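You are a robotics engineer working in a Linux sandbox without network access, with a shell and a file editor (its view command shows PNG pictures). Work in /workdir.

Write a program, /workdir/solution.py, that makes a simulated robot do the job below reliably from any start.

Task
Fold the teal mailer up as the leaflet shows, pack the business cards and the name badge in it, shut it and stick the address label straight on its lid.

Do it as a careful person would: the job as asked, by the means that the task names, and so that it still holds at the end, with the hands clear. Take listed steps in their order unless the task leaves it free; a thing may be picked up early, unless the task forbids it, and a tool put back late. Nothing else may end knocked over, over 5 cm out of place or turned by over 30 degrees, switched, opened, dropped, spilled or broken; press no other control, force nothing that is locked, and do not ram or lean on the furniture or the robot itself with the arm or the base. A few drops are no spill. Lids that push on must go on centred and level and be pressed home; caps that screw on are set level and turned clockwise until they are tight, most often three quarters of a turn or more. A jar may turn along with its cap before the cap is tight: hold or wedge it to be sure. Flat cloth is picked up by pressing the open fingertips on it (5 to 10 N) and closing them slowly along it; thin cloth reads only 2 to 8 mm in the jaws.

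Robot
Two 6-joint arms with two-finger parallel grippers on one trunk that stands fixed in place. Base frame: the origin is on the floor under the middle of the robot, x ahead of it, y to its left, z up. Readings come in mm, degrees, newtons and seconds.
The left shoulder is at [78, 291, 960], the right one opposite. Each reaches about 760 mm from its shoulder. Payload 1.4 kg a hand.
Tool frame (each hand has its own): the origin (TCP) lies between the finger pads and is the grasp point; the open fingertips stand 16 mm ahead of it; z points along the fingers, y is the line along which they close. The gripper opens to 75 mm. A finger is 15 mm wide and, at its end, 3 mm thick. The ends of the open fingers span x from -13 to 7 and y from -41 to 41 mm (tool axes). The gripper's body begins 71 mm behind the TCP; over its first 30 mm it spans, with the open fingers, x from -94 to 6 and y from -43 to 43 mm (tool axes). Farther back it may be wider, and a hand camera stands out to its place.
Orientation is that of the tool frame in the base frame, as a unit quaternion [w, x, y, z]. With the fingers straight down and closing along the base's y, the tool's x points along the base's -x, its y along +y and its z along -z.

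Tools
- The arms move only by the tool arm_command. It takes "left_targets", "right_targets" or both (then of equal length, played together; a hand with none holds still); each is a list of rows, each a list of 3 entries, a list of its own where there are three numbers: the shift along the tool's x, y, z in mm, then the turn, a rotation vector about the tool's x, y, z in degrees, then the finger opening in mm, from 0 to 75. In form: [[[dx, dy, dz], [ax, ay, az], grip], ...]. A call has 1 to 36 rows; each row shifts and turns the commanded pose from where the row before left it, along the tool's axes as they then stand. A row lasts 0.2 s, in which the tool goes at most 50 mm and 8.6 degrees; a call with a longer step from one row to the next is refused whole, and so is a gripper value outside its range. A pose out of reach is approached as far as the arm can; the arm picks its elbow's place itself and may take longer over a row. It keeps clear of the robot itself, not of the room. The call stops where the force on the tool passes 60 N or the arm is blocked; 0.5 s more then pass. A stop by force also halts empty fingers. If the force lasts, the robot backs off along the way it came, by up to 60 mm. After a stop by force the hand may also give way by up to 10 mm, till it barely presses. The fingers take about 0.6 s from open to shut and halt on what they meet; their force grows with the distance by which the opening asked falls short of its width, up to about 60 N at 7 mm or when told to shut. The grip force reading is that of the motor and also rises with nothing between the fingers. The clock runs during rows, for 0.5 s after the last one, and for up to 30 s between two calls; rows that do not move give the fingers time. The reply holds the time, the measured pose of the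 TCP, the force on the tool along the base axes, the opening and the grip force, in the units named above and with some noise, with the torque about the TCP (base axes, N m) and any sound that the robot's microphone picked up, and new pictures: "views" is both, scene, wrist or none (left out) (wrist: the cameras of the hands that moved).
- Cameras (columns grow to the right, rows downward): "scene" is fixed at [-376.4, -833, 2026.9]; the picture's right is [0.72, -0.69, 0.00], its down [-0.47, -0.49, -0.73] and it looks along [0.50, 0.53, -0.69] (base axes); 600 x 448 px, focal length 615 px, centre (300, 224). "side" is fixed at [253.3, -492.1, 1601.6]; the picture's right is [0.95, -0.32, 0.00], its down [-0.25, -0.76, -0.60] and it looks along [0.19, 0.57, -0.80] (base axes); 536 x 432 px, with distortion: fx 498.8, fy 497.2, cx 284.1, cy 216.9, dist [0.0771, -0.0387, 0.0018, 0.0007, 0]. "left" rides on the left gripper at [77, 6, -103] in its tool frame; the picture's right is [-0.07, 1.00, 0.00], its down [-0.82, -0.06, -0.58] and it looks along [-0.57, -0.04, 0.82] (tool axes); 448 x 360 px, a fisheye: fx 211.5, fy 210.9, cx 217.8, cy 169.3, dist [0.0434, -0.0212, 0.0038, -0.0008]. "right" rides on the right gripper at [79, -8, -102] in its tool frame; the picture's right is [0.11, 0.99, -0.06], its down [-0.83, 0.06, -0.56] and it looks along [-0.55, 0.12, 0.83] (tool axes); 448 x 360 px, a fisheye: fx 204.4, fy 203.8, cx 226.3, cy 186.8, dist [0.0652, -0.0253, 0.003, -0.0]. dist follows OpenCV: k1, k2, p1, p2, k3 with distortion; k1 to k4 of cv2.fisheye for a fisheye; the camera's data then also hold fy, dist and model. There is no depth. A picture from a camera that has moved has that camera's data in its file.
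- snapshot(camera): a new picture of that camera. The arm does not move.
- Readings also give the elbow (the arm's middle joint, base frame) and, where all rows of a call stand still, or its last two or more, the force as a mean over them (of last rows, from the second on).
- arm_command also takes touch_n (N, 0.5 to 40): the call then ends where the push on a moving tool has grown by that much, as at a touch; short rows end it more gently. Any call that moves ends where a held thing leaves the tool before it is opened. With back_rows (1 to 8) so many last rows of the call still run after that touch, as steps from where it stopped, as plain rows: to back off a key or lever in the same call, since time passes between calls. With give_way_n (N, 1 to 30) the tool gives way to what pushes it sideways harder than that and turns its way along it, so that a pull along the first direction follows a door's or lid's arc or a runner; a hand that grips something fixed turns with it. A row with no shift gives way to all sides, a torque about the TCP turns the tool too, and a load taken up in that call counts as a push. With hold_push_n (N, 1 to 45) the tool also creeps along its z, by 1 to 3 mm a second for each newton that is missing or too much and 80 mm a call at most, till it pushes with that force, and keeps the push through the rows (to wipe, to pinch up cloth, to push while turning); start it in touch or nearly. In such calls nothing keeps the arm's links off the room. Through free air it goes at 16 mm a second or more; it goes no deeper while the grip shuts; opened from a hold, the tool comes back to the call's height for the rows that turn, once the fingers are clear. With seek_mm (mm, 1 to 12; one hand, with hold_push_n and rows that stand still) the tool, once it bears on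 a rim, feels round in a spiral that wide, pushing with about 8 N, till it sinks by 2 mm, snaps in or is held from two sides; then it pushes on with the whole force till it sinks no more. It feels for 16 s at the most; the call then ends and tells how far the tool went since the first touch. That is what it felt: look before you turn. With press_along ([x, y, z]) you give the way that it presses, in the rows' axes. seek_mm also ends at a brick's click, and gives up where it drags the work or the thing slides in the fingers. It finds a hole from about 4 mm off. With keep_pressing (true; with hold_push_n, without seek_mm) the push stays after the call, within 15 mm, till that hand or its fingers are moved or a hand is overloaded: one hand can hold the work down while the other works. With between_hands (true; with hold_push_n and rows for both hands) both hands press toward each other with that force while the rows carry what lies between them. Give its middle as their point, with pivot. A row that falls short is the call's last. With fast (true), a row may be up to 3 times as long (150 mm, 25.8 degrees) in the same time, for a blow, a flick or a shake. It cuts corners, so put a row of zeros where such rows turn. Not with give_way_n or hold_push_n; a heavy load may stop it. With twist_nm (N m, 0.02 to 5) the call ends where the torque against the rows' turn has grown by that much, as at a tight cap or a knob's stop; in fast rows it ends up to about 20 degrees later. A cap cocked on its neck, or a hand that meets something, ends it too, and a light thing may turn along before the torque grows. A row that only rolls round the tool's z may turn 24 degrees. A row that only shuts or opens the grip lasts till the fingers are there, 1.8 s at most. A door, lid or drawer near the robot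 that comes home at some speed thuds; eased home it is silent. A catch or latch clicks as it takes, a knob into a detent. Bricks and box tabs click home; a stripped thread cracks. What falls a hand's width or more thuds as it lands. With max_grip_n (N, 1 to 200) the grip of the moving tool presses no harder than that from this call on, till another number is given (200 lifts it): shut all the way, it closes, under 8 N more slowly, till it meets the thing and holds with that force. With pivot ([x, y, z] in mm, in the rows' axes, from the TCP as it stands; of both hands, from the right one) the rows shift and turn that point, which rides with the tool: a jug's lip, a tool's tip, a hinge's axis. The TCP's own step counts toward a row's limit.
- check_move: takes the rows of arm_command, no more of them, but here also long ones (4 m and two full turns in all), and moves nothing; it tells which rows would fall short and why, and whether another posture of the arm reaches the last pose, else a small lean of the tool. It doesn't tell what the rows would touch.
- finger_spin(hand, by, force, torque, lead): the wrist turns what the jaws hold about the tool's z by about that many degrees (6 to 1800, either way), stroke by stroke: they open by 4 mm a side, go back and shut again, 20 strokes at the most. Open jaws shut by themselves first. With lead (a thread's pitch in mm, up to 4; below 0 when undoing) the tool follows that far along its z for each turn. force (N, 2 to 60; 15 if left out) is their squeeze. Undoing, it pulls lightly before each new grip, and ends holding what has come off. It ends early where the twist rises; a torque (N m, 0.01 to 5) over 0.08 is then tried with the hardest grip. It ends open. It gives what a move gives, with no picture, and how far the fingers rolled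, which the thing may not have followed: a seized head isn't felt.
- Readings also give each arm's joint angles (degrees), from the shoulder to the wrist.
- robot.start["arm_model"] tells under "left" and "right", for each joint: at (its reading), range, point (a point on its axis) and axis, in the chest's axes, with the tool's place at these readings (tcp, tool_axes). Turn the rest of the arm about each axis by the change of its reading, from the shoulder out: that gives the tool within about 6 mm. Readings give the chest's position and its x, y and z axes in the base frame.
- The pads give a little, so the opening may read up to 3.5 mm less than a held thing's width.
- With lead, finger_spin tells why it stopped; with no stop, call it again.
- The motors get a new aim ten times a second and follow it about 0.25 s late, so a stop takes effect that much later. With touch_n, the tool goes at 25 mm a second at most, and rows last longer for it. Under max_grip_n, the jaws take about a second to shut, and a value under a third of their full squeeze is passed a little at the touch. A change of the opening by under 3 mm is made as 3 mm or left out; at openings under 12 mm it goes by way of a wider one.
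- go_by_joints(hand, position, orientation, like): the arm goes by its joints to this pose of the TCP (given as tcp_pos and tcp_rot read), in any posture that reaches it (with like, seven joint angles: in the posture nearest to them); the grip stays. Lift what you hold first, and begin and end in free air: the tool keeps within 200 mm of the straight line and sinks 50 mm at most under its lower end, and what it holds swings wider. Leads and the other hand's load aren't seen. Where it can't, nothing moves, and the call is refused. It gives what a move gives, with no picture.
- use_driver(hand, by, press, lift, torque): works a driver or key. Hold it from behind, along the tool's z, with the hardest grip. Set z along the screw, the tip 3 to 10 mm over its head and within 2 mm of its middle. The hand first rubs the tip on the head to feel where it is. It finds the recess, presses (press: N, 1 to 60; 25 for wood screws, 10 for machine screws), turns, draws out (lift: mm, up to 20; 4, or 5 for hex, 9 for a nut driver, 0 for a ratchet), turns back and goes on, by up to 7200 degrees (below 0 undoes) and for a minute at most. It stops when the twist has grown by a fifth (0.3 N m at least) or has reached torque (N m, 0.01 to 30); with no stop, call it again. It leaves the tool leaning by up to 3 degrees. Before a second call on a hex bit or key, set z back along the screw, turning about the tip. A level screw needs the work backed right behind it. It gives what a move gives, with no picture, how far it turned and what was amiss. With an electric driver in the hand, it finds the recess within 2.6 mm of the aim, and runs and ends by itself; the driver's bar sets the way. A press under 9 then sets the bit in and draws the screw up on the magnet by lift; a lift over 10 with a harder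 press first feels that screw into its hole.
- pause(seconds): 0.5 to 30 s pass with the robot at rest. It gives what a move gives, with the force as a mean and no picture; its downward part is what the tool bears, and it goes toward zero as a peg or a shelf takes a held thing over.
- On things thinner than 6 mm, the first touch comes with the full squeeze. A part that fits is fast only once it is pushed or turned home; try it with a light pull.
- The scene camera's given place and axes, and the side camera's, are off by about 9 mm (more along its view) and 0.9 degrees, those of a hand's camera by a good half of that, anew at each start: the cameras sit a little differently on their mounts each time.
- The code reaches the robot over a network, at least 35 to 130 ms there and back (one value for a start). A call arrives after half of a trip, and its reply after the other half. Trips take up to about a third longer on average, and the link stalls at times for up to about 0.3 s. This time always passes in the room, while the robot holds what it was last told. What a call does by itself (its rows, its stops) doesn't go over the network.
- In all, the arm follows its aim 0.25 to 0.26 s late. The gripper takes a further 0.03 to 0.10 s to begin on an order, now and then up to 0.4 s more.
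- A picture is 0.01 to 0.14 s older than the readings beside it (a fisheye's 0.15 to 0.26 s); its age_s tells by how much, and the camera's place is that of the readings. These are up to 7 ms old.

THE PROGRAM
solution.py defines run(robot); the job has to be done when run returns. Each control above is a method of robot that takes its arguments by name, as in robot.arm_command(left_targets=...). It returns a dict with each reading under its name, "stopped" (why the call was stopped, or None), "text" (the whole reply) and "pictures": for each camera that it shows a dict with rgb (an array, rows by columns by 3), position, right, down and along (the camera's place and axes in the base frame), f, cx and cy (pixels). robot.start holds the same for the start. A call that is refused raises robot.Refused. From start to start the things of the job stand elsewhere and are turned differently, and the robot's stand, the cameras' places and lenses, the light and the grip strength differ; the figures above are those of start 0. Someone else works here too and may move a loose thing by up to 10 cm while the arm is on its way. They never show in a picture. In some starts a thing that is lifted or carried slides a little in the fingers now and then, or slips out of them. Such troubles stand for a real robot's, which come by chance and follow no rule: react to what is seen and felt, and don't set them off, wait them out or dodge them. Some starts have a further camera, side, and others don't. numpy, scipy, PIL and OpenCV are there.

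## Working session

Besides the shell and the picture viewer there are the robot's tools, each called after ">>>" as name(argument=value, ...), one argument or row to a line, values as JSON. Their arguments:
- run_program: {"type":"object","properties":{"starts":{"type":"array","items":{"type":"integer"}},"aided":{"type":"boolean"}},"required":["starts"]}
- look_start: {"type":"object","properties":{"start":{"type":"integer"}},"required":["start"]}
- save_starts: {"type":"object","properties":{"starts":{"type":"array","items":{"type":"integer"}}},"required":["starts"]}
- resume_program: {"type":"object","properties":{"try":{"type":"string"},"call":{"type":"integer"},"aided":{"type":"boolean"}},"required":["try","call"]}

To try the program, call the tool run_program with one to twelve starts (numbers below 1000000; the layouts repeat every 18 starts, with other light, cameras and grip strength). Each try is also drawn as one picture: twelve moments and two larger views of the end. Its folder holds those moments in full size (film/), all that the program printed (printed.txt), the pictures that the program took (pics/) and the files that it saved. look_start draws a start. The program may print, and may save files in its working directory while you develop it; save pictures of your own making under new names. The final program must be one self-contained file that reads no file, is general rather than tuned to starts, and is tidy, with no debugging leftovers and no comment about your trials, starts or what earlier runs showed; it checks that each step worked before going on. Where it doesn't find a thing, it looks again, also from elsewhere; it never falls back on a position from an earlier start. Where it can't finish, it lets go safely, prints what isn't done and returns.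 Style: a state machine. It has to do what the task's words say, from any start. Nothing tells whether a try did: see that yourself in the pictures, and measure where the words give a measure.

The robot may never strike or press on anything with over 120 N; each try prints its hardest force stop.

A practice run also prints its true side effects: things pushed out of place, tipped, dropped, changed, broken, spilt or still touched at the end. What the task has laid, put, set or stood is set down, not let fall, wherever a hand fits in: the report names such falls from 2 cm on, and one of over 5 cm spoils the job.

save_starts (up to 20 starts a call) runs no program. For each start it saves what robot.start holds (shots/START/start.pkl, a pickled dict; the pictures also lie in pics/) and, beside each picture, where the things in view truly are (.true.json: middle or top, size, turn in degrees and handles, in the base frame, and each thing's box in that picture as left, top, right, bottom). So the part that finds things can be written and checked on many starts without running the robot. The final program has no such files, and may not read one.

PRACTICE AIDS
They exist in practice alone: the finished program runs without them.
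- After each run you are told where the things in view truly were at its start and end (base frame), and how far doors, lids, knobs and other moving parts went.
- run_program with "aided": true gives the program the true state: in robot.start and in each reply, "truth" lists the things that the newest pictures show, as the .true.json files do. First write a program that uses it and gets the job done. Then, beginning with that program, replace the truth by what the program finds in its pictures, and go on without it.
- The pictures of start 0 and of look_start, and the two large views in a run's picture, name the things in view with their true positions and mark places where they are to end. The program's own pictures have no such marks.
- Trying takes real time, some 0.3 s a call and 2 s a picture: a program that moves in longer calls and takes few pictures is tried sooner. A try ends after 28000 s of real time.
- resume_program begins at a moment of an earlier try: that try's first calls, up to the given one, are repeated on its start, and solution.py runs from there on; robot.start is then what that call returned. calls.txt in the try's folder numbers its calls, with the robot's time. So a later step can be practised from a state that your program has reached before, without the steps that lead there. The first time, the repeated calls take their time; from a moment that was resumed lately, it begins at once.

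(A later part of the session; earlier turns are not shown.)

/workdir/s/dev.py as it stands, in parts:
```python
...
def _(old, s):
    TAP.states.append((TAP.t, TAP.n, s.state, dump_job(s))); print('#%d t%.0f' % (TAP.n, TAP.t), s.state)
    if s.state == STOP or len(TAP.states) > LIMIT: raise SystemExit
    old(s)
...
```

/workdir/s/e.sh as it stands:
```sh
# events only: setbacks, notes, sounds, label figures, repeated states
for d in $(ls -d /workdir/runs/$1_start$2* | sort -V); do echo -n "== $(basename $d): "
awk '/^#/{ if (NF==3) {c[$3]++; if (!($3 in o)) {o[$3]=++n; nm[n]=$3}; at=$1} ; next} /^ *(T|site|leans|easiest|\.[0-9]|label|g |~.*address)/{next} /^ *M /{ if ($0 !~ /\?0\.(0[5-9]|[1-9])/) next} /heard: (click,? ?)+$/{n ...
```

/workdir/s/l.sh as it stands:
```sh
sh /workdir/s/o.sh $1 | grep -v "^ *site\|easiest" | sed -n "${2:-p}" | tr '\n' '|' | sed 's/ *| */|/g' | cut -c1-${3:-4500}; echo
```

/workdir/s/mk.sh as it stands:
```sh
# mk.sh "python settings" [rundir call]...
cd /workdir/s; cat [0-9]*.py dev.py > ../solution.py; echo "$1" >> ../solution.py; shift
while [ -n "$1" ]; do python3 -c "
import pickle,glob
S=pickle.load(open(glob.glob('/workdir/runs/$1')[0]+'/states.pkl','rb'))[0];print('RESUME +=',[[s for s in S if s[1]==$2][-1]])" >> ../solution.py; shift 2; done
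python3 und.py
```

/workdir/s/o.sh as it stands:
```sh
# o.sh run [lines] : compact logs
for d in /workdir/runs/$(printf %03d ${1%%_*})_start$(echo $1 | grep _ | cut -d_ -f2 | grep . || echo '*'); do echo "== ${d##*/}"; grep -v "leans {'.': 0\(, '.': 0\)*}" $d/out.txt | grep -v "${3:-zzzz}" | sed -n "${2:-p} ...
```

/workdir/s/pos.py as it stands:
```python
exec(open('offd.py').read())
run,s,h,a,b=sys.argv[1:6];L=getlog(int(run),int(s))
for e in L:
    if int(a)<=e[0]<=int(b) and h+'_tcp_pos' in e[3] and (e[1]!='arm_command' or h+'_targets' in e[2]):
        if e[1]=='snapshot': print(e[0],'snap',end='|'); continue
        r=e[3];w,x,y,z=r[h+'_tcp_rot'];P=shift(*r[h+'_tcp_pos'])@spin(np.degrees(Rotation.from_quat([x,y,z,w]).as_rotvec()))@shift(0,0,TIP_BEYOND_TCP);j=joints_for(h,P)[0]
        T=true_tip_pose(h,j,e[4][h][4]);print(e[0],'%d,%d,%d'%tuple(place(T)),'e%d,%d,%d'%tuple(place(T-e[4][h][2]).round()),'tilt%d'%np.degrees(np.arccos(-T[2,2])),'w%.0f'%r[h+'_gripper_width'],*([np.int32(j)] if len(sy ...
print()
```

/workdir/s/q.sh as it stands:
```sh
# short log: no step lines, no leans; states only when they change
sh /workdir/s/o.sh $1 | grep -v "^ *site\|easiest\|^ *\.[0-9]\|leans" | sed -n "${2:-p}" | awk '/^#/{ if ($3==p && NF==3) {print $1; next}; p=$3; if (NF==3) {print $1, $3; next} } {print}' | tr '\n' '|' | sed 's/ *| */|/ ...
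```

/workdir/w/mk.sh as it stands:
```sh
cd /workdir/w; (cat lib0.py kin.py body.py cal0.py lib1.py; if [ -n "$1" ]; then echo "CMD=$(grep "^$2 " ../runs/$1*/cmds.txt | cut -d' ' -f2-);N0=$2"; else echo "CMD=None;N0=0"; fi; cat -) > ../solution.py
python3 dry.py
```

>>> run_program(
  starts=[254,256,258,260,261,262,263,265,268,269],
)

```text
start 254: the simulator could not run this start; take another

start 256: the program ran to its end; ended at 1534 s after 680 calls; force stops 0; side effects: none; picture: runs/145_start256/film.png
truly, at the start (base frame, mm): teal mailer middle [520.0, 123.0, 744.0], turned 138.0 degrees; business cards middle [620.0, -277.0, 753.0], turned 52.0 degrees; teal mailer inside top [518.0, 120.0, 745.0], turned 138.0 degrees; name badge middle [436.0, -241.0, 751.0], turned -79.0 degrees; address label middle [640.0, 306.0, 818.0], turned -50.0 degrees; teal mailer tuck flap middle [356.0, -61.0, 744.0], turned to -0.0 degrees (shut 90.0, open 0.0); teal mailer lid middle [409.0, -1.0, 744.0], turned to -0.0 degrees (shut 90.0, open 0.0); teal mailer right lid wing middle [323.0, 73.0, 744.0], turned to 0.0 degrees (shut 90.0, open 0.0); teal mailer left lid wing middle [494.0, -78.0, 744.0], turned to 0.0 degrees (shut 90.0, open 0.0); teal mailer back wall middle [464.0, 60.0, 744.0], turned to -0.0 degrees (shut 90.0, open 0.0); teal mailer right back ear middle [374.0, 143.0, 744.0], turned to 0.0 degrees (shut 90.0, open 0.0); teal mailer left back ear middle [557.0, -20.0, 744.0], turned to 0.0 degrees (shut 90.0, open 0.0); teal mailer right inner wall middle [377.0, 251.0, 744.0], turned to 0.0 degrees (shut 90.0, open 0.0); teal mailer right wall top middle [400.0, 230.0, 744.0], turned to 0.0 degrees (shut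 90.0, open 0.0); teal mailer right front ear middle [483.0, 266.0, 744.0], turned to -0.0 degrees (shut 90.0, open 0.0); teal mailer right outer wall middle [423.0, 210.0, 744.0], turned to 0.0 degrees (shut 90.0, open 0.0)
truly, at the end (base frame, mm): teal mailer middle [472.0, -44.0, 744.0], turned -90.0 degrees; business cards middle [477.0, -77.0, 755.0], turned 0.0 degrees; teal mailer inside top [476.0, -44.0, 745.0], turned -90.0 degrees; name badge middle [487.0, -5.0, 753.0], turned -180.0 degrees; address label middle [472.0, -66.0, 801.0], turned -88.0 degrees; name slat middle [517.0, -468.0, 760.0], turned -83.0 degrees; teal mailer right wall top middle [473.0, -143.0, 802.0], turned to 95.7 degrees (shut 90.0, open 0.0); name slat middle [555.0, -463.0, 760.0], turned -83.0 degrees; teal mailer right outer wall middle [473.0, -145.0, 773.0], turned to 89.6 degrees (shut 90.0, open 0.0); teal mailer right inner wall middle [473.0, -140.0, 773.0], turned to 83.5 degrees (shut 90.0, open 0.0); teal mailer right lid wing middle [472.0, -132.0, 779.0], turned to 103.0 degrees (shut 90.0, open 0.0); teal mailer right back ear middle [503.0, -142.0, 771.0], turned to 89.5 degrees (shut 90.0, open 0.0); name slat middle [593.0, -458.0, 760.0], turned -83.0 degrees; slat holder middle [612.0, -456.0, 750.0], turned -83.0 degrees; teal mailer left wall top middle [472.0, 55.0, 802.0], turned to 95.2 degrees (shut 90.0, open 0.0); teal mailer front wall middle [417.0, -44.0, 773.0], turned to 89.3 degrees (shut 90.0, open 0.0)
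truly, parts that move: teal mailer tuck flap turns from 90 (shut) to 0 (open) degrees: -0 at the start, -0 to 113.9 on the way, 88.5 at the end; teal mailer lid turns from 90 (shut) to 0 (open) degrees: -0 at the start, -3.5 to 91 on the way, 91 at the end; teal mailer right lid wing turns from 90 (shut) to 0 (open) degrees: 0 at the start, -9 to 172 on the way, 103 at the end; teal mailer left lid wing turns from 90 (shut) to 0 (open) degrees: 0 at the start, 0 to 172 on the way, 101.6 at the end; teal mailer back wall turns from 90 (shut) to 0 (open) degrees: -0 at the start, -0 to 149.8 on the way, 91.2 at the end; teal mailer right back ear turns from 90 (shut) to 0 (open) degrees: 0 at the start, -22.6 to 154.9 on the way, 89.5 at the end; teal mailer left back ear turns from 90 (shut) to 0 (open) degrees: 0 at the start, -22.6 to 151.4 on the way, 89.5 at the end; teal mailer right inner wall turns from 90 (shut) to 0 (open) degrees: 0 at the start, 0 to 103.9 on the way, 83.5 at the end

start 258: the program ran to its end; ended at 1494 s after 613 calls; force stops 0; side effects: none; picture: runs/145_start258/film.png
truly, at the start (base frame, mm): teal mailer middle [439.0, -60.0, 758.0], turned -130.0 degrees; business cards middle [591.0, -393.0, 766.0], turned -166.0 degrees; teal mailer inside top [442.0, -62.0, 759.0], turned -130.0 degrees; name badge middle [403.0, -350.0, 765.0], turned 94.0 degrees; address label middle [585.0, 241.0, 832.0], turned -94.0 degrees; teal mailer right inner wall middle [315.0, -206.0, 758.0], turned to 0.0 degrees (shut 90.0, open 0.0); teal mailer right wall top middle [335.0, -183.0, 758.0], turned to 0.0 degrees (shut 90.0, open 0.0); teal mailer right outer wall middle [355.0, -159.0, 758.0], turned to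 0.0 degrees (shut 90.0, open 0.0); teal mailer right back ear middle [423.0, -206.0, 758.0], turned to 0.0 degrees (shut 90.0, open 0.0); teal mailer front wall middle [375.0, -5.0, 758.0], turned to 0.0 degrees (shut 90.0, open 0.0); teal mailer right front ear middle [297.0, -100.0, 758.0], turned to -0.0 degrees (shut 90.0, open 0.0); teal mailer right lid wing middle [494.0, -255.0, 758.0], turned to 0.0 degrees (shut 90.0, open 0.0); teal mailer left front ear middle [455.0, 87.0, 758.0], turned to -0.0 degrees (shut 90.0, open 0.0); teal mailer back wall middle [503.0, -114.0, 758.0], turned to -0.0 degrees (shut 90.0, open 0.0); teal mailer lid middle [566.0, -167.0, 758.0], turned to -0.0 degrees (shut 90.0, open 0.0); teal mailer left outer wall middle [523.0, 40.0, 758.0], turned to 0.0 degrees (shut 90.0, open 0.0)
truly, at the end (base frame, mm): teal mailer middle [501.0, -75.0, 758.0], turned -93.0 degrees; business cards middle [493.0, -110.0, 768.0], turned 177.0 degrees; teal mailer inside top [505.0, -76.0, 759.0], turned -93.0 degrees; name badge middle [497.0, -43.0, 767.0], turned -178.0 degrees; address label middle [499.0, -93.0, 824.0], turned -92.0 degrees; name slat middle [298.0, -567.0, 773.0], turned -103.0 degrees; name slat middle [333.0, -575.0, 773.0], turned -103.0 degrees; name slat middle [368.0, -583.0, 773.0], turned -103.0 degrees; name slat middle [403.0, -592.0, 773.0], turned -103.0 degrees; slat holder middle [386.0, -587.0, 763.0], turned -103.0 degrees; teal mailer right wall top middle [496.0, -174.0, 816.0], turned to 95.7 degrees (shut 90.0, open 0.0); name slat middle [438.0, -600.0, 773.0], turned -103.0 degrees; teal mailer right lid wing middle [493.0, -163.0, 802.0], turned to 102.4 degrees (shut 90.0, open 0.0); teal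 mailer right outer wall middle [496.0, -176.0, 787.0], turned to 89.6 degrees (shut 90.0, open 0.0); name slat middle [473.0, -608.0, 773.0], turned -103.0 degrees; teal mailer tuck flap middle [448.0, -73.0, 804.0], turned to 96.1 degrees (shut 90.0, open 0.0)
truly, parts that move: teal mailer right inner wall turns from 90 (shut) to 0 (open) degrees: 0 at the start, 0 to 109.7 on the way, 83.6 at the end; teal mailer right wall top turns from 90 (shut) to 0 (open) degrees: 0 at the start, 0 to 103.2 on the way, 95.7 at the end; teal mailer right outer wall turns from 90 (shut) to 0 (open) degrees: 0 at the start, 0 to 90.5 on the way, 89.6 at the end; teal mailer right back ear turns from 90 (shut) to 0 (open) degrees: 0 at the start, -7.5 to 150.3 on the way, 89.5 at the end; teal mailer front wall turns from 90 (shut) to 0 (open) degrees: 0 at the start, 0 to 145.8 on the way, 89.3 at the end; teal mailer right front ear turns from 90 (shut) to 0 (open) degrees: -0 at the start, -18.7 to 148.7 on the way, 89.5 at the end; teal mailer right lid wing turns from 90 (shut) to 0 (open) degrees: 0 at the start, -0.8 to 172 on the way, 102.4 at the end; teal mailer left front ear turns from 90 (shut) to 0 (open) degrees: -0 at the start, -18.7 to 147 on the way, 89.5 at the end

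start 260: the program ran to its end; ended at 1612 s after 687 calls; force stops 0; side effects: none; picture: runs/145_start260/film.png
truly, at the start (base frame, mm): teal mailer middle [408.0, 144.0, 758.0], turned -35.0 degrees; business cards middle [542.0, -75.0, 765.0], turned 25.0 degrees; teal mailer inside top [410.0, 147.0, 759.0], turned -35.0 degrees; name badge middle [529.0, -215.0, 765.0], turned -134.0 degrees; address label middle [547.0, 438.0, 832.0], turned -70.0 degrees; teal mailer left back ear middle [355.0, 282.0, 758.0], turned to 0.0 degrees (shut 90.0, open 0.0); teal mailer left lid wing middle [412.0, 348.0, 758.0], turned to 0.0 degrees (shut 90.0, open 0.0); teal mailer left outer wall middle [302.0, 219.0, 758.0], turned to 0.0 degrees (shut 90.0, open 0.0); teal mailer left wall top middle [276.0, 237.0, 758.0], turned to 0.0 degrees (shut 90.0, open 0.0); teal mailer left inner wall middle [251.0, 255.0, 758.0], turned to 0.0 degrees (shut 90.0, open 0.0); teal mailer back wall middle [456.0, 213.0, 758.0], turned to -0.0 degrees (shut 90.0, open 0.0); teal mailer lid middle [504.0, 281.0, 758.0], turned to -0.0 degrees (shut 90.0, open 0.0); teal mailer left front ear middle [260.0, 147.0, 758.0], turned to -0.0 degrees (shut 90.0, open 0.0); name slat middle [489.0, -407.0, 774.0], turned -78.0 degrees; teal mailer tuck flap middle [550.0, 346.0, 758.0], turned to -0.0 degrees (shut 90.0, open 0.0); teal mailer front wall middle [360.0, 76.0, 758.0], turned to 0.0 degrees (shut 90.0, open 0.0)
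truly, at the end (base frame, mm): teal mailer middle [480.0, 50.0, 758.0], turned -88.0 degrees; business cards middle [491.0, 14.0, 767.0], turned 3.0 degrees; teal mailer inside top [484.0, 50.0, 759.0], turned -88.0 degrees; address label middle [481.0, 28.0, 815.0], turned -88.0 degrees; name slat middle [489.0, -407.0, 774.0], turned -78.0 degrees; name slat middle [527.0, -399.0, 774.0], turned -78.0 degrees; name slat middle [565.0, -390.0, 774.0], turned -78.0 degrees; teal mailer left wall top middle [476.0, 148.0, 815.0], turned to 96.4 degrees (shut 90.0, open 0.0); teal mailer left front ear middle [445.0, 147.0, 785.0], turned to 89.5 degrees (shut 90.0, open 0.0); label feeder middle [588.0, 453.0, 794.0], turned -70.0 degrees; teal mailer left outer wall middle [476.0, 151.0, 787.0], turned to 89.6 degrees (shut 90.0, open 0.0); slat holder middle [583.0, -386.0, 764.0], turned -78.0 degrees; teal mailer left inner wall middle [476.0, 146.0, 787.0], turned to 83.4 degrees (shut 90.0, open 0.0); teal mailer left lid wing middle [476.0, 137.0, 792.0], turned to 102.9 degrees (shut 90.0, open 0.0); name slat middle [602.0, -382.0, 774.0], turned -78.0 degrees; teal mailer left back ear middle [507.0, 149.0, 784.0], turned to 89.5 degrees (shut 90.0, open 0.0)
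truly, parts that move: teal mailer left back ear turns from 90 (shut) to 0 (open) degrees: 0 at the start, -23.2 to 157.9 on the way, 89.5 at the end; teal mailer left lid wing turns from 90 (shut) to 0 (open) degrees: 0 at the start, 0 to 172 on the way, 102.9 at the end; teal mailer left outer wall turns from 90 (shut) to 0 (open) degrees: 0 at the start, 0 to 90.5 on the way, 89.6 at the end; teal mailer left wall top turns from 90 (shut) to 0 (open) degrees: 0 at the start, -0.2 to 102.6 on the way, 96.4 at the end; teal mailer left inner wall turns from 90 (shut) to 0 (open) degrees: 0 at the start, 0 to 105.1 on the way, 83.4 at the end; teal mailer back wall turns from 90 (shut) to 0 (open) degrees: -0 at the start, -0.1 to 150 on the way, 91.2 at the end; teal mailer lid turns from 90 (shut) to 0 (open) degrees: -0 at the start, -16 to 91.1 on the way, 91 at the end; teal mailer left front ear turns from 90 (shut) to 0 (open) degrees: -0 at the start, -20.6 to 148.3 on the way, 89.5 at the end

start 261: the program ran to its end; ended at 1542 s after 651 calls; force stops 0; side effects: none; picture: runs/145_start261/film.png
truly, at the start (base frame, mm): teal mailer middle [445.0, 104.0, 743.0], turned -92.0 degrees; business cards middle [576.0, -151.0, 751.0], turned 20.0 degrees; teal mailer inside top [449.0, 104.0, 744.0], turned -92.0 degrees; name badge middle [704.0, -105.0, 750.0], turned -92.0 degrees; address label middle [589.0, 427.0, 818.0], turned -109.0 degrees; teal mailer front wall middle [361.0, 108.0, 743.0], turned to 0.0 degrees (shut 90.0, open 0.0); teal mailer left front ear middle [367.0, 230.0, 743.0], turned to -0.0 degrees (shut 90.0, open 0.0); teal mailer left outer wall middle [450.0, 234.0, 743.0], turned to 0.0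 degrees (shut 90.0, open 0.0); teal mailer right front ear middle [358.0, -15.0, 743.0], turned to -0.0 degrees (shut 90.0, open 0.0); teal mailer left wall top middle [451.0, 266.0, 743.0], turned to 0.0 degrees (shut 90.0, open 0.0); name slat middle [558.0, -371.0, 758.0], turned -78.0 degrees; teal mailer left inner wall middle [452.0, 296.0, 743.0], turned to 0.0 degrees (shut 90.0, open 0.0); teal mailer right outer wall middle [440.0, -25.0, 743.0], turned to 0.0 degrees (shut 90.0, open 0.0); teal mailer back wall middle [529.0, 101.0, 743.0], turned to -0.0 degrees (shut 90.0, open 0.0); teal mailer left back ear middle [532.0, 224.0, 743.0], turned to 0.0 degrees (shut 90.0, open 0.0); name slat middle [593.0, -363.0, 758.0], turned -78.0 degrees
truly, at the end (base frame, mm): teal mailer middle [467.0, 120.0, 743.0], turned -90.0 degrees; business cards middle [473.0, 87.0, 753.0], turned 0.0 degrees; teal mailer inside top [471.0, 120.0, 744.0], turned -90.0 degrees; name badge middle [477.0, 161.0, 752.0], turned 180.0 degrees; address label middle [464.0, 103.0, 800.0], turned -89.0 degrees; teal mailer left wall top middle [468.0, 219.0, 801.0], turned to 89.3 degrees (shut 90.0, open 0.0); teal mailer left front ear middle [437.0, 219.0, 771.0], turned to 89.5 degrees (shut 90.0, open 0.0); teal mailer left outer wall middle [468.0, 221.0, 772.0], turned to 89.6 degrees (shut 90.0, open 0.0); teal mailer left inner wall middle [468.0, 216.0, 773.0], turned to 90.6 degrees (shut 90.0, open 0.0); teal mailer left lid wing middle [467.0, 208.0, 778.0], turned to 102.9 degrees (shut 90.0, open 0.0); teal mailer left back ear middle [498.0, 219.0, 770.0], turned to 89.5 degrees (shut 90.0, open 0.0); name slat middle [558.0, -371.0, 758.0], turned -78.0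 degrees; teal mailer front wall middle [412.0, 120.0, 772.0], turned to 89.6 degrees (shut 90.0, open 0.0); teal mailer tuck flap middle [414.0, 120.0, 771.0], turned to 88.1 degrees (shut 90.0, open 0.0); teal mailer lid middle [468.0, 120.0, 799.0], turned to 91.4 degrees (shut 90.0, open 0.0); name slat middle [593.0, -363.0, 758.0], turned -78.0 degrees
truly, parts that move: teal mailer front wall turns from 90 (shut) to 0 (open) degrees: 0 at the start, 0 to 146.6 on the way, 89.6 at the end; teal mailer left front ear turns from 90 (shut) to 0 (open) degrees: -0 at the start, -21 to 144.9 on the way, 89.5 at the end; teal mailer left outer wall turns from 90 (shut) to 0 (open) degrees: 0 at the start, 0 to 90.5 on the way, 89.6 at the end; teal mailer right front ear turns from 90 (shut) to 0 (open) degrees: -0 at the start, -21 to 152.3 on the way, 89.5 at the end; teal mailer left wall top turns from 90 (shut) to 0 (open) degrees: 0 at the start, -0.2 to 102.9 on the way, 89.3 at the end; teal mailer left inner wall turns from 90 (shut) to 0 (open) degrees: 0 at the start, 0 to 108.7 on the way, 90.6 at the end; teal mailer right outer wall turns from 90 (shut) to 0 (open) degrees: 0 at the start, 0 to 90.5 on the way, 89.6 at the end; teal mailer back wall turns from 90 (shut) to 0 (open) degrees: -0 at the start, -0.1 to 148.6 on the way, 90.8 at the end

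start 262: the program ran to its end; ended at 1471 s after 632 calls; force stops 0; side effects: none; picture: runs/145_start262/film.png
truly, at the start (base frame, mm): teal mailer middle [409.0, 124.0, 760.0], turned -37.0 degrees; business cards middle [565.0, -170.0, 769.0], turned 87.0 degrees; teal mailer inside top [411.0, 127.0, 761.0], turned -37.0 degrees; name badge middle [459.0, -226.0, 767.0], turned -128.0 degrees; address label middle [327.0, 411.0, 835.0], turned -78.0 degrees; teal mailer left outer wall middle [305.0, 201.0, 760.0], turned to 0.0 degrees (shut 90.0, open 0.0); teal mailer left front ear middle [262.0, 130.0, 760.0], turned to -0.0 degrees (shut 90.0, open 0.0); teal mailer left wall top middle [279.0, 220.0, 760.0], turned to 0.0 degrees (shut 90.0, open 0.0); teal mailer left inner wall middle [255.0, 238.0, 760.0], turned to 0.0 degrees (shut 90.0, open 0.0); teal mailer left back ear middle [360.0, 263.0, 760.0], turned to 0.0 degrees (shut 90.0, open 0.0); teal mailer front wall middle [359.0, 56.0, 760.0], turned to 0.0 degrees (shut 90.0, open 0.0); teal mailer back wall middle [459.0, 191.0, 760.0], turned to -0.0 degrees (shut 90.0, open 0.0); teal mailer right front ear middle [458.0, -16.0, 760.0], turned to -0.0 degrees (shut 90.0, open 0.0); teal mailer left lid wing middle [418.0, 327.0, 760.0], turned to 0.0 degrees (shut 90.0, open 0.0); teal mailer lid middle [508.0, 258.0, 760.0], turned to -0.0 degrees (shut 90.0, open 0.0); label feeder middle [370.0, 421.0, 797.0], turned -78.0 degrees
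truly, at the end (base frame, mm): teal mailer middle [388.0, -48.0, 760.0], turned -99.0 degrees; business cards middle [386.0, -84.0, 771.0], turned -8.0 degrees; teal mailer inside top [392.0, -49.0, 761.0], turned -99.0 degrees; name badge middle [409.0, -11.0, 769.0], turned 172.0 degrees; address label middle [384.0, -67.0, 818.0], turned -97.0 degrees; label feeder middle [370.0, 420.0, 797.0], turned -78.0 degrees; name slat middle [398.0, -453.0, 776.0], turned -86.0 degrees; name slat middle [435.0, -450.0, 776.0], turned -86.0 degrees; name slat middle [471.0, -448.0, 776.0], turned -86.0 degrees; teal mailer right wall top middle [373.0, -146.0, 818.0], turned to 95.6 degrees (shut 90.0, open 0.0); slat holder middle [489.0, -447.0, 766.0], turned -86.0 degrees; name slat middle [508.0, -446.0, 776.0], turned -86.0 degrees; teal mailer right outer wall middle [372.0, -148.0, 790.0], turned to 89.6 degrees (shut 90.0, open 0.0); teal mailer right front ear middle [342.0, -141.0, 788.0], turned to 89.5 degrees (shut 90.0, open 0.0); teal mailer right inner wall middle [373.0, -143.0, 789.0], turned to 83.7 degrees (shut 90.0, open 0.0); teal mailer right lid wing middle [374.0, -135.0, 795.0], turned to 102.8 degrees (shut 90.0, open 0.0)
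truly, parts that move: teal mailer left outer wall turns from 90 (shut) to 0 (open) degrees: 0 at the start, 0 to 90.6 on the way, 89.6 at the end; teal mailer left front ear turns from 90 (shut) to 0 (open) degrees: -0 at the start, -22.4 to 158.3 on the way, 89.5 at the end; teal mailer left wall top turns from 90 (shut) to 0 (open) degrees: 0 at the start, 0 to 102.9 on the way, 95.6 at the end; teal mailer left inner wall turns from 90 (shut) to 0 (open) degrees: 0 at the start, 0 to 103.4 on the way, 83.7 at the end; teal mailer left back ear turns from 90 (shut) to 0 (open) degrees: 0 at the start, -27.6 to 153.2 on the way, 89.5 at the end; teal mailer front wall turns from 90 (shut) to 0 (open) degrees: 0 at the start, 0 to 147.1 on the way, 89.4 at the end; teal mailer back wall turns from 90 (shut) to 0 (open) degrees: -0 at the start, -0 to 152.1 on the way, 91 at the end; teal mailer right front ear turns from 90 (shut) to 0 (open) degrees: -0 at the start, -9.6 to 151.3 on the way, 89.5 at the end

start 263: the program ran to its end; ended at 1408 s after 609 calls; force stops 0; side effects: none; picture: runs/145_start263/film.png
truly, at the start (base frame, mm): teal mailer middle [403.0, 37.0, 756.0], turned -106.0 degrees; business cards middle [391.0, -313.0, 764.0], turned -107.0 degrees; teal mailer inside top [407.0, 36.0, 757.0], turned -106.0 degrees; name badge middle [592.0, -224.0, 763.0], turned -152.0 degrees; address label middle [528.0, 324.0, 831.0], turned -118.0 degrees; teal mailer right inner wall middle [351.0, -148.0, 756.0], turned to 0.0 degrees (shut 90.0, open 0.0); teal mailer right wall top middle [359.0, -119.0, 756.0], turned to 0.0 degrees (shut 90.0, open 0.0); teal mailer left front ear middle [357.0, 177.0, 756.0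], turned to -0.0 degrees (shut 90.0, open 0.0); teal mailer right front ear middle [290.0, -59.0, 756.0], turned to -0.0 degrees (shut 90.0, open 0.0); teal mailer right outer wall middle [368.0, -89.0, 756.0], turned to 0.0 degrees (shut 90.0, open 0.0); teal mailer front wall middle [322.0, 59.0, 756.0], turned to 0.0 degrees (shut 90.0, open 0.0); teal mailer left outer wall middle [438.0, 162.0, 756.0], turned to 0.0 degrees (shut 90.0, open 0.0); teal mailer right back ear middle [449.0, -104.0, 756.0], turned to 0.0 degrees (shut 90.0, open 0.0); teal mailer left wall top middle [446.0, 192.0, 756.0], turned to 0.0 degrees (shut 90.0, open 0.0); teal mailer left inner wall middle [455.0, 222.0, 756.0], turned to 0.0 degrees (shut 90.0, open 0.0); teal mailer left back ear middle [515.0, 132.0, 756.0], turned to 0.0 degrees (shut 90.0, open 0.0)
truly, at the end (base frame, mm): teal mailer middle [465.0, -57.0, 756.0], turned -97.0 degrees; business cards middle [461.0, -94.0, 766.0], turned 173.0 degrees; teal mailer inside top [469.0, -57.0, 757.0], turned -97.0 degrees; name badge middle [473.0, -24.0, 765.0], turned 179.0 degrees; address label middle [454.0, -75.0, 813.0], turned -96.0 degrees; name slat middle [388.0, -493.0, 773.0], turned -91.0 degrees; name slat middle [427.0, -493.0, 773.0], turned -91.0 degrees; name slat middle [467.0, -494.0, 773.0], turned -91.0 degrees; slat holder middle [486.0, -494.0, 763.0], turned -91.0 degrees; teal mailer right wall top middle [453.0, -155.0, 814.0], turned to 95.6 degrees (shut 90.0, open 0.0); name slat middle [506.0, -495.0, 773.0], turned -91.0 degrees; teal mailer right front ear middle [422.0, -151.0, 784.0], turned to 89.5 degrees (shut 90.0, open 0.0); label feeder middle [566.0, 304.0, 793.0], turned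 -118.0 degrees; teal mailer right outer wall middle [452.0, -157.0, 786.0], turned to 89.6 degrees (shut 90.0, open 0.0); teal mailer right inner wall middle [453.0, -152.0, 786.0], turned to 83.7 degrees (shut 90.0, open 0.0); teal mailer right lid wing middle [454.0, -144.0, 791.0], turned to 102.9 degrees (shut 90.0, open 0.0)
truly, parts that move: teal mailer right inner wall turns from 90 (shut) to 0 (open) degrees: 0 at the start, -0.2 to 104.1 on the way, 83.7 at the end; teal mailer right wall top turns from 90 (shut) to 0 (open) degrees: 0 at the start, -0.1 to 103.1 on the way, 95.6 at the end; teal mailer left front ear turns from 90 (shut) to 0 (open) degrees: -0 at the start, -14.9 to 148.5 on the way, 89.5 at the end; teal mailer right front ear turns from 90 (shut) to 0 (open) degrees: -0 at the start, -1 to 148 on the way, 89.5 at the end; teal mailer right outer wall turns from 90 (shut) to 0 (open) degrees: 0 at the start, 0 to 90.5 on the way, 89.6 at the end; teal mailer front wall turns from 90 (shut) to 0 (open) degrees: 0 at the start, 0 to 145.1 on the way, 89.6 at the end; teal mailer left outer wall turns from 90 (shut) to 0 (open) degrees: 0 at the start, 0 to 90.5 on the way, 89.6 at the end; teal mailer right back ear turns from 90 (shut) to 0 (open) degrees: 0 at the start, -10.4 to 164.2 on the way, 89.5 at the end

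start 265: the program ran to its end; ended at 1563 s after 711 calls; force stops 0; side effects: none; picture: runs/145_start265/film.png
truly, at the start (base frame, mm): teal mailer middle [425.0, 39.0, 751.0], turned 134.0 degrees; business cards middle [621.0, -413.0, 759.0], turned 14.0 degrees; teal mailer inside top [422.0, 36.0, 752.0], turned 134.0 degrees; name badge middle [422.0, -337.0, 758.0], turned -51.0 degrees; address label middle [456.0, 261.0, 825.0], turned -99.0 degrees; teal mailer left lid wing middle [382.0, -160.0, 751.0], turned to 0.0 degrees (shut 90.0, open 0.0); teal mailer tuck flap middle [246.0, -131.0, 751.0], turned to -0.0 degrees (shut 90.0, open 0.0); teal mailer lid middle [304.0, -76.0, 751.0], turned to -0.0 degrees (shut 90.0, open 0.0); teal mailer left back ear middle [450.0, -106.0, 751.0], turned to 0.0 degrees (shut 90.0, open 0.0); teal mailer back wall middle [364.0, -19.0, 751.0], turned to -0.0 degrees (shut 90.0, open 0.0); teal mailer right inner wall middle [292.0, 178.0, 751.0], turned to 0.0 degrees (shut 90.0, open 0.0); teal mailer right lid wing middle [224.0, 6.0, 751.0], turned to 0.0 degrees (shut 90.0, open 0.0); label feeder middle [500.0, 254.0, 788.0], turned -99.0 degrees; teal mailer left outer wall middle [514.0, -55.0, 751.0], turned to -0.0 degrees (shut 90.0, open 0.0); teal mailer left wall top middle [536.0, -78.0, 751.0], turned to -0.0 degrees (shut 90.0, open 0.0); teal mailer left inner wall middle [557.0, -100.0, 751.0], turned to 0.0 degrees (shut 90.0, open 0.0)
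truly, at the end (base frame, mm): teal mailer middle [463.0, -49.0, 751.0], turned -93.0 degrees; business cards middle [473.0, -84.0, 761.0], turned -4.0 degrees; teal mailer inside top [467.0, -50.0, 752.0], turned -93.0 degrees; name badge middle [483.0, -14.0, 760.0], turned -4.0 degrees; address label middle [458.0, -65.0, 808.0], turned -91.0 degrees; name slat middle [386.0, -547.0, 766.0], turned -88.0 degrees; name slat middle [420.0, -529.0, 766.0], turned -88.0 degrees; label feeder middle [500.0, 254.0, 788.0], turned -98.0 degrees; name slat middle [456.0, -544.0, 766.0], turned -88.0 degrees; teal mailer right wall top middle [457.0, -148.0, 809.0], turned to 90.2 degrees (shut 90.0, open 0.0); slat holder middle [474.0, -543.0, 757.0], turned -88.0 degrees; name slat middle [491.0, -543.0, 766.0], turned -88.0 degrees; teal mailer right outer wall middle [457.0, -150.0, 780.0], turned to 89.6 degrees (shut 90.0, open 0.0); teal mailer right inner wall middle [457.0, -145.0, 781.0], turned to 89.6 degrees (shut 90.0, open 0.0); teal mailer right lid wing middle [457.0, -137.0, 786.0], turned to 103.0 degrees (shut 90.0, open 0.0); name slat middle [527.0, -541.0, 766.0], turned -88.0 degrees
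truly, parts that move: teal mailer left lid wing turns from 90 (shut) to 0 (open) degrees: 0 at the start, 0 to 172 on the way, 102.8 at the end; teal mailer tuck flap turns from 90 (shut) to 0 (open) degrees: -0 at the start, -0.1 to 113.9 on the way, 88.3 at the end; teal mailer lid turns from 90 (shut) to 0 (open) degrees: -0 at the start, -14.4 to 91.5 on the way, 91.2 at the end; teal mailer left back ear turns from 90 (shut) to 0 (open) degrees: 0 at the start, -24.7 to 155.6 on the way, 89.5 at the end; teal mailer back wall turns from 90 (shut) to 0 (open) degrees: -0 at the start, -0.1 to 150.5 on the way, 91 at the end; teal mailer right inner wall turns from 90 (shut) to 0 (open) degrees: 0 at the start, -0.1 to 108.8 on the way, 89.6 at the end; teal mailer right lid wing turns from 90 (shut) to 0 (open) degrees: 0 at the start, -0.7 to 172 on the way, 103 at the end; teal mailer left outer wall turns from 90 (shut) to 0 (open) degrees: -0 at the start, -0 to 90.5 on the way, 89.6 at the end

start 268: the program ran to its end; ended at 1582 s after 680 calls; force stops 0; side effects: none; picture: runs/145_start268/film.png
truly, at the start (base frame, mm): teal mailer middle [382.0, -102.0, 749.0], turned -94.0 degrees; business cards middle [408.0, -388.0, 757.0], turned -72.0 degrees; teal mailer inside top [386.0, -102.0, 750.0], turned -94.0 degrees; name badge middle [514.0, -302.0, 756.0], turned -98.0 degrees; address label middle [452.0, 235.0, 823.0], turned -63.0 degrees; teal mailer left front ear middle [309.0, 27.0, 749.0], turned to -0.0 degrees (shut 90.0, open 0.0); teal mailer right inner wall middle [368.0, -293.0, 749.0], turned to 0.0 degrees (shut 90.0, open 0.0); teal mailer right wall top middle [370.0, -262.0, 749.0], turned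 to 0.0 degrees (shut 90.0, open 0.0); teal mailer right front ear middle [291.0, -218.0, 749.0], turned to -0.0 degrees (shut 90.0, open 0.0); teal mailer right outer wall middle [373.0, -231.0, 749.0], turned to 0.0 degrees (shut 90.0, open 0.0); teal mailer left outer wall middle [392.0, 28.0, 749.0], turned to 0.0 degrees (shut 90.0, open 0.0); teal mailer front wall middle [299.0, -95.0, 749.0], turned to 0.0 degrees (shut 90.0, open 0.0); teal mailer left wall top middle [394.0, 59.0, 749.0], turned to 0.0 degrees (shut 90.0, open 0.0); teal mailer left inner wall middle [397.0, 90.0, 749.0], turned to 0.0 degrees (shut 90.0, open 0.0); teal mailer right back ear middle [456.0, -230.0, 749.0], turned to 0.0 degrees (shut 90.0, open 0.0); teal mailer left back ear middle [474.0, 14.0, 749.0], turned to 0.0 degrees (shut 90.0, open 0.0)
truly, at the end (base frame, mm): teal mailer middle [489.0, -60.0, 749.0], turned -99.0 degrees; business cards middle [485.0, -94.0, 759.0], turned -10.0 degrees; teal mailer inside top [493.0, -61.0, 750.0], turned -99.0 degrees; name badge middle [497.0, -25.0, 758.0], turned -6.0 degrees; address label middle [485.0, -75.0, 806.0], turned -97.0 degrees; name slat middle [307.0, -588.0, 766.0], turned -95.0 degrees; label feeder middle [491.0, 256.0, 785.0], turned -63.0 degrees; name slat middle [347.0, -591.0, 766.0], turned -95.0 degrees; name slat middle [387.0, -595.0, 766.0], turned -95.0 degrees; name slat middle [427.0, -598.0, 766.0], turned -95.0 degrees; slat holder middle [407.0, -597.0, 755.0], turned -95.0 degrees; teal mailer right wall top middle [474.0, -158.0, 807.0], turned to 95.7 degrees (shut 90.0, open 0.0); teal mailer right front ear middle [444.0, -153.0, 777.0], turned to 89.5 degrees (shut 90.0, open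 0.0); name slat middle [467.0, -602.0, 766.0], turned -95.0 degrees; teal mailer right outer wall middle [474.0, -160.0, 778.0], turned to 89.6 degrees (shut 90.0, open 0.0); teal mailer right inner wall middle [475.0, -155.0, 778.0], turned to 83.6 degrees (shut 90.0, open 0.0)
truly, parts that move: teal mailer left front ear turns from 90 (shut) to 0 (open) degrees: -0 at the start, -14.7 to 147.3 on the way, 89.5 at the end; teal mailer right inner wall turns from 90 (shut) to 0 (open) degrees: 0 at the start, 0 to 105.7 on the way, 83.6 at the end; teal mailer right wall top turns from 90 (shut) to 0 (open) degrees: 0 at the start, -0.1 to 102.7 on the way, 95.7 at the end; teal mailer right front ear turns from 90 (shut) to 0 (open) degrees: -0 at the start, -14.7 to 147.6 on the way, 89.5 at the end; teal mailer right outer wall turns from 90 (shut) to 0 (open) degrees: 0 at the start, 0 to 90.5 on the way, 89.6 at the end; teal mailer left outer wall turns from 90 (shut) to 0 (open) degrees: 0 at the start, 0 to 90.5 on the way, 89.6 at the end; teal mailer front wall turns from 90 (shut) to 0 (open) degrees: 0 at the start, 0 to 145.1 on the way, 89.4 at the end; teal mailer left wall top turns from 90 (shut) to 0 (open) degrees: 0 at the start, -0.3 to 102.7 on the way, 95.9 at the end

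start 269: the simulator could not run this start; take another
```

```bash
cd /workdir/s; sh e.sh 145 '' 1400 | sed 's/aside [a-z ]*\[[^]]*\] [0-9.]* [0-9.]*/aside/g; s/grasp -0.7 /g/g' | cut -c1-700
```

```text
== 145_start254: g56.6 9.5|aside|g33.5 5.3|aside|g33.7 3.4|aside|!#248 left hand out of reach, approached as far as the arm can: row 3 (row 3: the arm would meet the robot's body; s|#242 lay_out_blank: a pose was out of reach|!#263 left hand out of reach, approached as far as the arm can: row 4 (row 4: the arm would meet the robot's body; s|#248 lay_out_blank: a pose was out of reach|!#276 left hand out of reach, approached as far as the arm can: row 3 (row 3: the arm would meet the robot's body; s|#263 lay_out_blank: a pose was out of reach|!#289 left hand out of reach, approached as far as the arm can: row 4 (row 4: the arm would meet the robot's body; s|#276 lay_out_blank: a pose was out 
== 145_start256: #144 lay_out_blank: the name badge moved|g37.2 1.5|g36.4 8.1|aside|g60.1 5.8|aside|g60.1 4.8|g36.9 4.2|held 1 0.92 [-0.9  7.4  2.7] [ 2.3 -2.5  1.9]|askew 0.9 [20.3 -1.1 60.3]| sur1 out5 fro2 bac4 ear3 sid4 pac5 win3 fla2 shu2 lid1 lab2 lab1 lab1 ins1
== 145_start258: #353 pack: the business cards moved|g58.3 10.2|g35.7 1.8|held 1 0.92 [ 1.3 -0.6  2.7] [ 1.8 -1.7 -1. ]|askew 0.8 [16.3  1.4 60.4]| sur1 out3 fro2 bac3 ear3 sid4 pac6 win3 fla2 shu4 lid3 lab2 lab1 lab1 ins1
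== 145_start260: g52.6 8.6|aside|g52.6 5.0|rake 0.0 [ 520.  -223.2  774.8] 45.5 -57.0|g37.4 4.1|aside|g37.4 4.2|held 1 0.94 [-1.7  2.6 -0.5] [-0.1 -0.5 -0.4]|askew 1.0 [19.8  0.8 60.1]| sur1 out3 fro2 bac6 ear3 sid4 pac6 win3 fla2 shu2 lid1 lab2 lab1 lab1 ins1
== 145_start261: g52.1 5.0|aside|rake 29.1 [ 699.1 -112.7  758.5] -2.3 -107.0|rake 4.5 [ 593.4 -109.   758.6] 16.8 -107.0|rake 5.8 [ 489.1 -124.2  758.6] -123.4 -57.0|g36.5 2.5|aside|g52.1 5.3|g36.5 3.1|M 460,117,744/-90  ?0.06|held 1 0.92 [-1.8 -0.6  1. ] [ 2.2 -2.4  0.6]|askew 2.9 [18.4 -4.4 60.3]| sur1 out3 fro2 bac3 ear3 sid4 pac5 win3 fla2 shu2 lid1 lab2 lab1 lab1 ins1
== 145_start262: g57.3 10.5|aside|#336 fold_sides: the left hand does not hold what it should|M 410,-53,762/-97 lw=-6 lo=55 lt=107 li=102 ?0.05|g57.3 7.3|#425 pack: the name badge moved|g36.1 7.1|held 1 0.97 [  3.4 -10.2   4.1] [-1.9  1.4 -0.7]|askew 2.4 [18.8 -1.3 60.7]| sur1 out3 fro2 bac3 ear3 sid4 pac6 win3 fla2 shu2 lid1 lab1 lab1 lab1 ins1
== 145_start263: g37.6 2.8|aside|g55.4 8.9|aside|g55.8 5.1|g37.6 4.1|held 1 0.92 [ 1.2 -0.9  3.1] [ 1.9 -1.5 -3.4]|askew 2.0 [18.3 -8.4 60.8]| sur1 out3 fro2 bac3 ear3 sid4 pac5 win3 fla2 shu2 lid1 lab2 lab1 lab1 ins1
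== 145_start265: g34.8 4.6|aside|#435 pack: the business cards moved|rake 16.9 [ 707.7 -438.7  768.9] -17.1 -107.0|g52.1 5.3|aside|g52.1 5.0|g34.8 3.7|held 1 0.94 [5.  0.4 3. ] [ 2.  -1.   1.1]|askew 2.6 [14.1 -3.8 60.4]| sur1 out6 fro2 bac3 ear3 sid5 pac7 win3 fla2 shu2 lid1 lab2 lab1 lab1 ins1
== 145_start268: g54.4 5.3|aside|g35.2 6.1|aside|g54.4 4.9|g35.4 4.7|held 1 0.91 [-0.7  0.4  2.1] [ 2.1 -2.   1.2]|askew 2.4 [14.4 -1.7 60.7]| sur1 out3 fro2 bac3 ear5 sid4 pac5 win3 fla2 shu2 lid1 lab2 lab1 lab1 ins1
== 145_start269: #201 fold_back: the name badge moved|#206 fold_back: the name badge moved|g38.5 3.1|aside|!#292 left hand out of reach, approached as far as the arm can: row 28 (row 28: the arm would meet the robot's body;|#291 fold_ears: a pose was out of reach|!#293 heard: thud, thud|M 236,-144,749/-87 fr=105 ba=39 LID=115 lbe=10 lo=66 rbe=16 rw=58 ro=-28 rt=-28 ri=-28 ?0.51|M 59,-236,749/-140 fr=91 ba=-26 LID=-26 fl=-26 lfe=104 lbe=57 lo=100 lt=122 li=56 rbe=-6 rw=-7 ro=-3 rt=9 ri=-3 ?0.38|#292 fold_ears: there is no place to look from|M 125,-100,749/-163 fr=17 ba=125 LID=47 fl=1 lfe=8 lo=-9 lt=-2 li=-0 rbe=1 rw=1 ?0.51|M 723,-146,749/-27 fr=40 LID=7 fl=1 lw=21 lo=16 li=2 rw=-2 ?0.95|#30
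```

```bash
cd /workdir/s; ls ../runs/145_start254 ../runs/145_start269; sh q.sh 145_254 '1,$p' 2300 | sed 's/left hand out of reach, approached as far as the arm can/OOR/g'; echo; sh l.sh 145_269 '/fold_back/,$p' 1600 | sed 's/left hand out of reach, approached as far as the arm can/OOR/g'; tail -n 3 ../runs/145_start254/out.txt ../runs/145_start269/out.txt | cut -c1-200; echo; sh q.sh 145_258 '/pack/,$p' 1500
```

```text
../runs/145_start254:
out.txt
pics
printed.txt
solution.py

../runs/145_start269:
out.txt
pics
printed.txt
solution.py
== 145_start254|#0 survey|M 529,171/109 edge [218.3 557.3 744.5] 6.5|#144 lay_out_blank|g 56.6 8.0|grasp -0.7 56.6 9.5|aside business cards [ 410 -560 762.5] 48.2 17.1|g 34.4 0.0|g 33.7 1.5|g 33.5 4.9|grasp -0.7 33.5 5.3|aside name badge [ 365 -275 760.5] 54.4 17.2|M 435,34/-179|#199|g 34.2 0.8|g 34.2 0.3|g 33.7 3.6|grasp -0.7 33.7 3.4|aside name badge [ 620 -230 760.5] 65.5 13.5|M 344,-4/-100|#242|!#248 OOR: row 3 (row 3: the arm would meet the robot's body; s|lay_out_blank: a pose was out of reach|#248|M 343,-5/-100 lfe=-12 lo=-5 li=4|!#263 OOR: row 4 (row 4: the arm would meet the robot's body; s|lay_out_blank: a pose was out of reach|#263|M 341,-5/-100 lfe=-1|!#276 OOR: row 3 (row 3: the arm would meet the robot's body; s|lay_out_blank: a pose was out of reach|#276|M 340,-6/-100 fr=4 ro=-4 ri=5|!#289 OOR: row 4 (row 4: the arm would meet the robot's body; s|lay_out_blank: a pose was out of reach|#289|M 339,-7/-100|M 375,2/-86|#310|M 377,-1/-86 fr=68|#328|#328 fold_front|M 377,-1/-86 fr=86|#342|#342 fold_back|g 34.7 0.1|g 33.9 1.0|g 33.6 3.9|grasp -0.7 33.6 4.3|aside name badge [ 515 -215 760.5] 20.5 36.6|M 379,10/-82 ba=41|#387|M 380,8/-82 fr=76 ba=89|#405|#405 fold_ears|M 406,-48/-98|M 407,-49/-98 ba=80 lfe=95 lbe=96|#436|M 393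,49/-82|M 391,48/-81 fr=81 rfe=95 rbe=91|#464|#464 fold_sides|M 393,47/-81 ba=92|#476|!#493 heard: click, click|M 383,45/-82 fr=87 ba=87 ro=91 rt=91 ri=93|#501|M 393,2/-82 rfe=90|!#529 heard: click, click|M 400,-25/-80 lo=91 lt=91 li=92|#537|#537 pack|g 57.0 0.1|g 56.6 3.6|g 56.6 10.5|grasp -0.7 56.6 10.7|M 398,-26/-81 lfe=90 lbe=90|M 399,-26/-80|#567|#570|M 393,26/-90|g 33.7 1.5|g 33.7 2.2|grasp -0.7 33.7 1.2|g 33.5 4.6|grasp -0.7 33.5 4.7|M 391,24/-89|M 392,24/-90|#612|#615|#615 fold_wings|M 395,25/-91 lw=100|#631|M 396,25/-91 rw=101|#644|#644 fold_flap|M 395,-47/-98|M 397,-48/-98 fl=64|#670|#670 shut|M 379,-3/-91|M 370,-7/-88 LID=86 fl=92|#729|#729 press_lid|#729 take_label|label 31.3 100 15 1 [172.4 523.3] 1.6|M 467,0/-88|#740|label 7.3 0 15 1 [ 0 884.6] 1.6|#749 stick_label|M 466,-2/-88|held 1 0.92 [1.2 3.7 0.6] [2.9 0.


#201 t393 fold_back|fold_back: the name badge moved|#206 t410 fold_back|M 425,-194,749/-106 ro=-9 rt=109|fold_back: the name badge moved|#225 t448 fold_back|M 425,-192,749/-106 lfe=7 ro=-4 rt=9|g 38.5 2.6|grasp -0.7 38.5 3.1|aside name badge [ 515 -530 764.2] 7.2 51.1|M 426,-173,749/-103 ba=41|#265 t554 fold_back|M 428,-174,749/-102 fr=68 ba=87 LID=16|#278 t599 fold_back|M 432,-174,749/-102 fr=17 LID=33|#291 t644 fold_back|#291 t644 fold_ears|leans {'l': 12}|!#292 OOR: row 28 (row 28: the arm would meet the robot's body;|fold_ears: a pose was out of reach|#292 t654 fold_ears|!#293 heard: thud, thud|M 236,-144,749/-87 fr=105 ba=39 LID=115 lbe=10 lo=66 rbe=16 rw=58 ro=-28 rt=-28 ri=-28 ?0.51|M 59,-236,749/-140 fr=91 ba=-26 LID=-26 fl=-26 lfe=104 lbe=57 lo=100 lt=122 li=56 rbe=-6 rw=-7 ro=-3 rt=9 ri=-3 ?0.38|fold_ears: there is no place to look from|#303 t703 fold_ears|M 125,-100,749/-163 fr=17 ba=125 LID=47 fl=1 lfe=8 lo=-9 lt=-2 li=-0 rbe=1 rw=1 ?0.51|M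 98,-78,749/-85 fr=100 ba=89 LID=102 fl=74 lbe=1 lw=117 lo=-23 li=-7 rw=118 ro=-26 ?1.00|M 723,-146,749/-27 fr=40 LID=7 fl=1 lw=21 lo=16 li=2 rw=-2 ?0.95|M 120,-82,749/-138 fr=-3 ba=124 LID=82 lbe=77 lw=5 lo=81 rbe=6 rw=6 ro=-14 ?1.00|fold_ears: the mailer is not to be made out|#319 t837 fold_ears|M 152,-134,749/-164 fr=-10 ba=-26 LID=32 fl=110 lfe=4 lbe=66 lw=21 lo=-25 rbe=1 rw=1 ro=-4 ?0.45|M 153,-127,749/-83 fr=96 ba=39 LID=125 fl=120 lfe=-7 lbe=51 lw=48 lt=-22 li=-26 rfe=10 rbe=18 rw=103 ro=-14 rt=120 ri=70 ?0.12|M 81,-142,749/-135 fr=-25 ba=-26 LID=-14 fl=2 lfe=-25 lbe=

==> ../runs/145_start254/out.txt <==
    held 1 0.92 [1.2 3.7 0.6] [2.9 0.4 3.6]
#765 t1734 press_label
    leans {'r': 0}

==> ../runs/145_start269/out.txt <==
    M 10,87,749/-104 fr=-24 ba=-11 LID=-14 fl=-26 lbe=63 lw=35 lo=-15 lt=-9 li=-13 ro=-29 rt=-27 ?0.11
    M 33,-71,749/-126 fr=-28 ba=-28 LID=-24 lfe=-30 lbe=-8 lw=-27 lo=-24 lt=-18 li=-26 ?1.00
    M 102,-29,749/-173 lbe=58 lw=35 lo=-9 lt=-7 li=-11 ?0.20

#353 pack|pack: the business cards moved|#359|M 396,6/-101 lfe=90 lbe=90 lt=88|g 59.0 0.0|g 58.5 3.3|g 58.3 9.7|grasp -0.7 58.3 10.2|M 397,7/-101|M 409,4/-99|#392|#395|g 35.7 2.2|grasp -0.7 35.7 1.8|M 408,5/-99|M 430,4/-105|#418|#422|#422 fold_wings|M 434,3/-106 lw=99|#437|M 399,-23/-89|M 402,-23/-88 rw=100|#459|#459 fold_flap|M 404,-21/-89 LID=-1 fl=63|#475|#475 shut|M 395,-93/-98|M 389,-95/-97 LID=83 fl=92|#527|#527 press_lid|M 391,-90/-96|#534 shut|#534 press_lid|M 395,-84/-94|#541 shut|#541 press_lid|#541 take_label|label 22.5 85 0 1 [ 127.3 1015.2] 0.0|M 479,-91/-94|#551|label 0.0 0 0 1 [ 0 1314.1] 0.0|#560 stick_label|M 479,-89/-94|held 1 0.92 [ 1.3 -0.6 2.7] [ 1.8 -1.7 -1 ]|#575 press_label|#605 inspect|M 498,-75/-93|askew 0.8 [16.3 1.4 60.4]|#613 t1494 real 1586 cpu 97 MB 292|
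```

```bash
cd /workdir/s; sed -i "s/    if s.state == STOP or len(TAP.states) > LIMIT: raise SystemExit/    save()\n    if s.state == STOP or len(TAP.states) > LIMIT: raise SystemExit/" dev.py; sh mk.sh "LIMIT=13"; python3 pos.py 145 258 right 382 392; echo; python3 pos.py 145 258 right 408 418; ls ../runs/145_start269/pics | sed -n '85,112p' | tr '\n' ' '; ls ../runs/145_start258/pics | awk -F_ '$1>375 && $1<425' | tr '\n' ' '; free -m | head -2; cat /sys/fs/cgroup/memory.max /sys/fs/cgroup/memory.events 2>/dev/null | tr '\n' ' '; df -h /workdir | tail -1
```

```text
382 522,-406,819 e-1,1,-1 tilt35 w58|386 376,-25,843 e0,-1,0 tilt35 w58|387 405,-24,778 e7,4,8 tilt37 w58|388 385,-25,840 e0,0,0 tilt35 w75|389 397,-87,986 e0,0,0 tilt39 w75|

411 412,42,843 e1,-1,0 tilt35 w36|412 411,43,843 e1,0,0 tilt35 w36|413 434,37,770 e0,-1,0 tilt35 w36|414 420,40,840 e1,-1,0 tilt35 w53|415 410,-88,984 e0,0,1 tilt40 w75|
099_right.json 099_right.png 101_right.json 101_right.png 103_right.json 103_right.png 106_right.json 106_right.png 108_right.json 108_right.png 110_right.json 110_right.png 113_right.json 113_right.png 115_right.json 115_right.png 117_right.json 117_right.png 120_right.json 120_right.png 122_right.json 122_right.png 124_right.json 124_right.png 127_right.json 127_right.png 129_right.json 129_right.png 376_right.json 376_right.png 377_left.json 377_left.png 402_left.json 402_left.png 403_right.json 403_right.png 406_right.json 406_right.png 409_right.json 409_right.png 412_right.json 412_right.png 413_left.json 413_left.png 416_right.json 416_right.png 418_right.json 418_right.png 421_right.json 421_right.png                total        used        free      shared  buff/cache   available
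Mem:            3984         462        3307          13         477        3521
/dev/vda        252G  8.1G   74G  10% /
```

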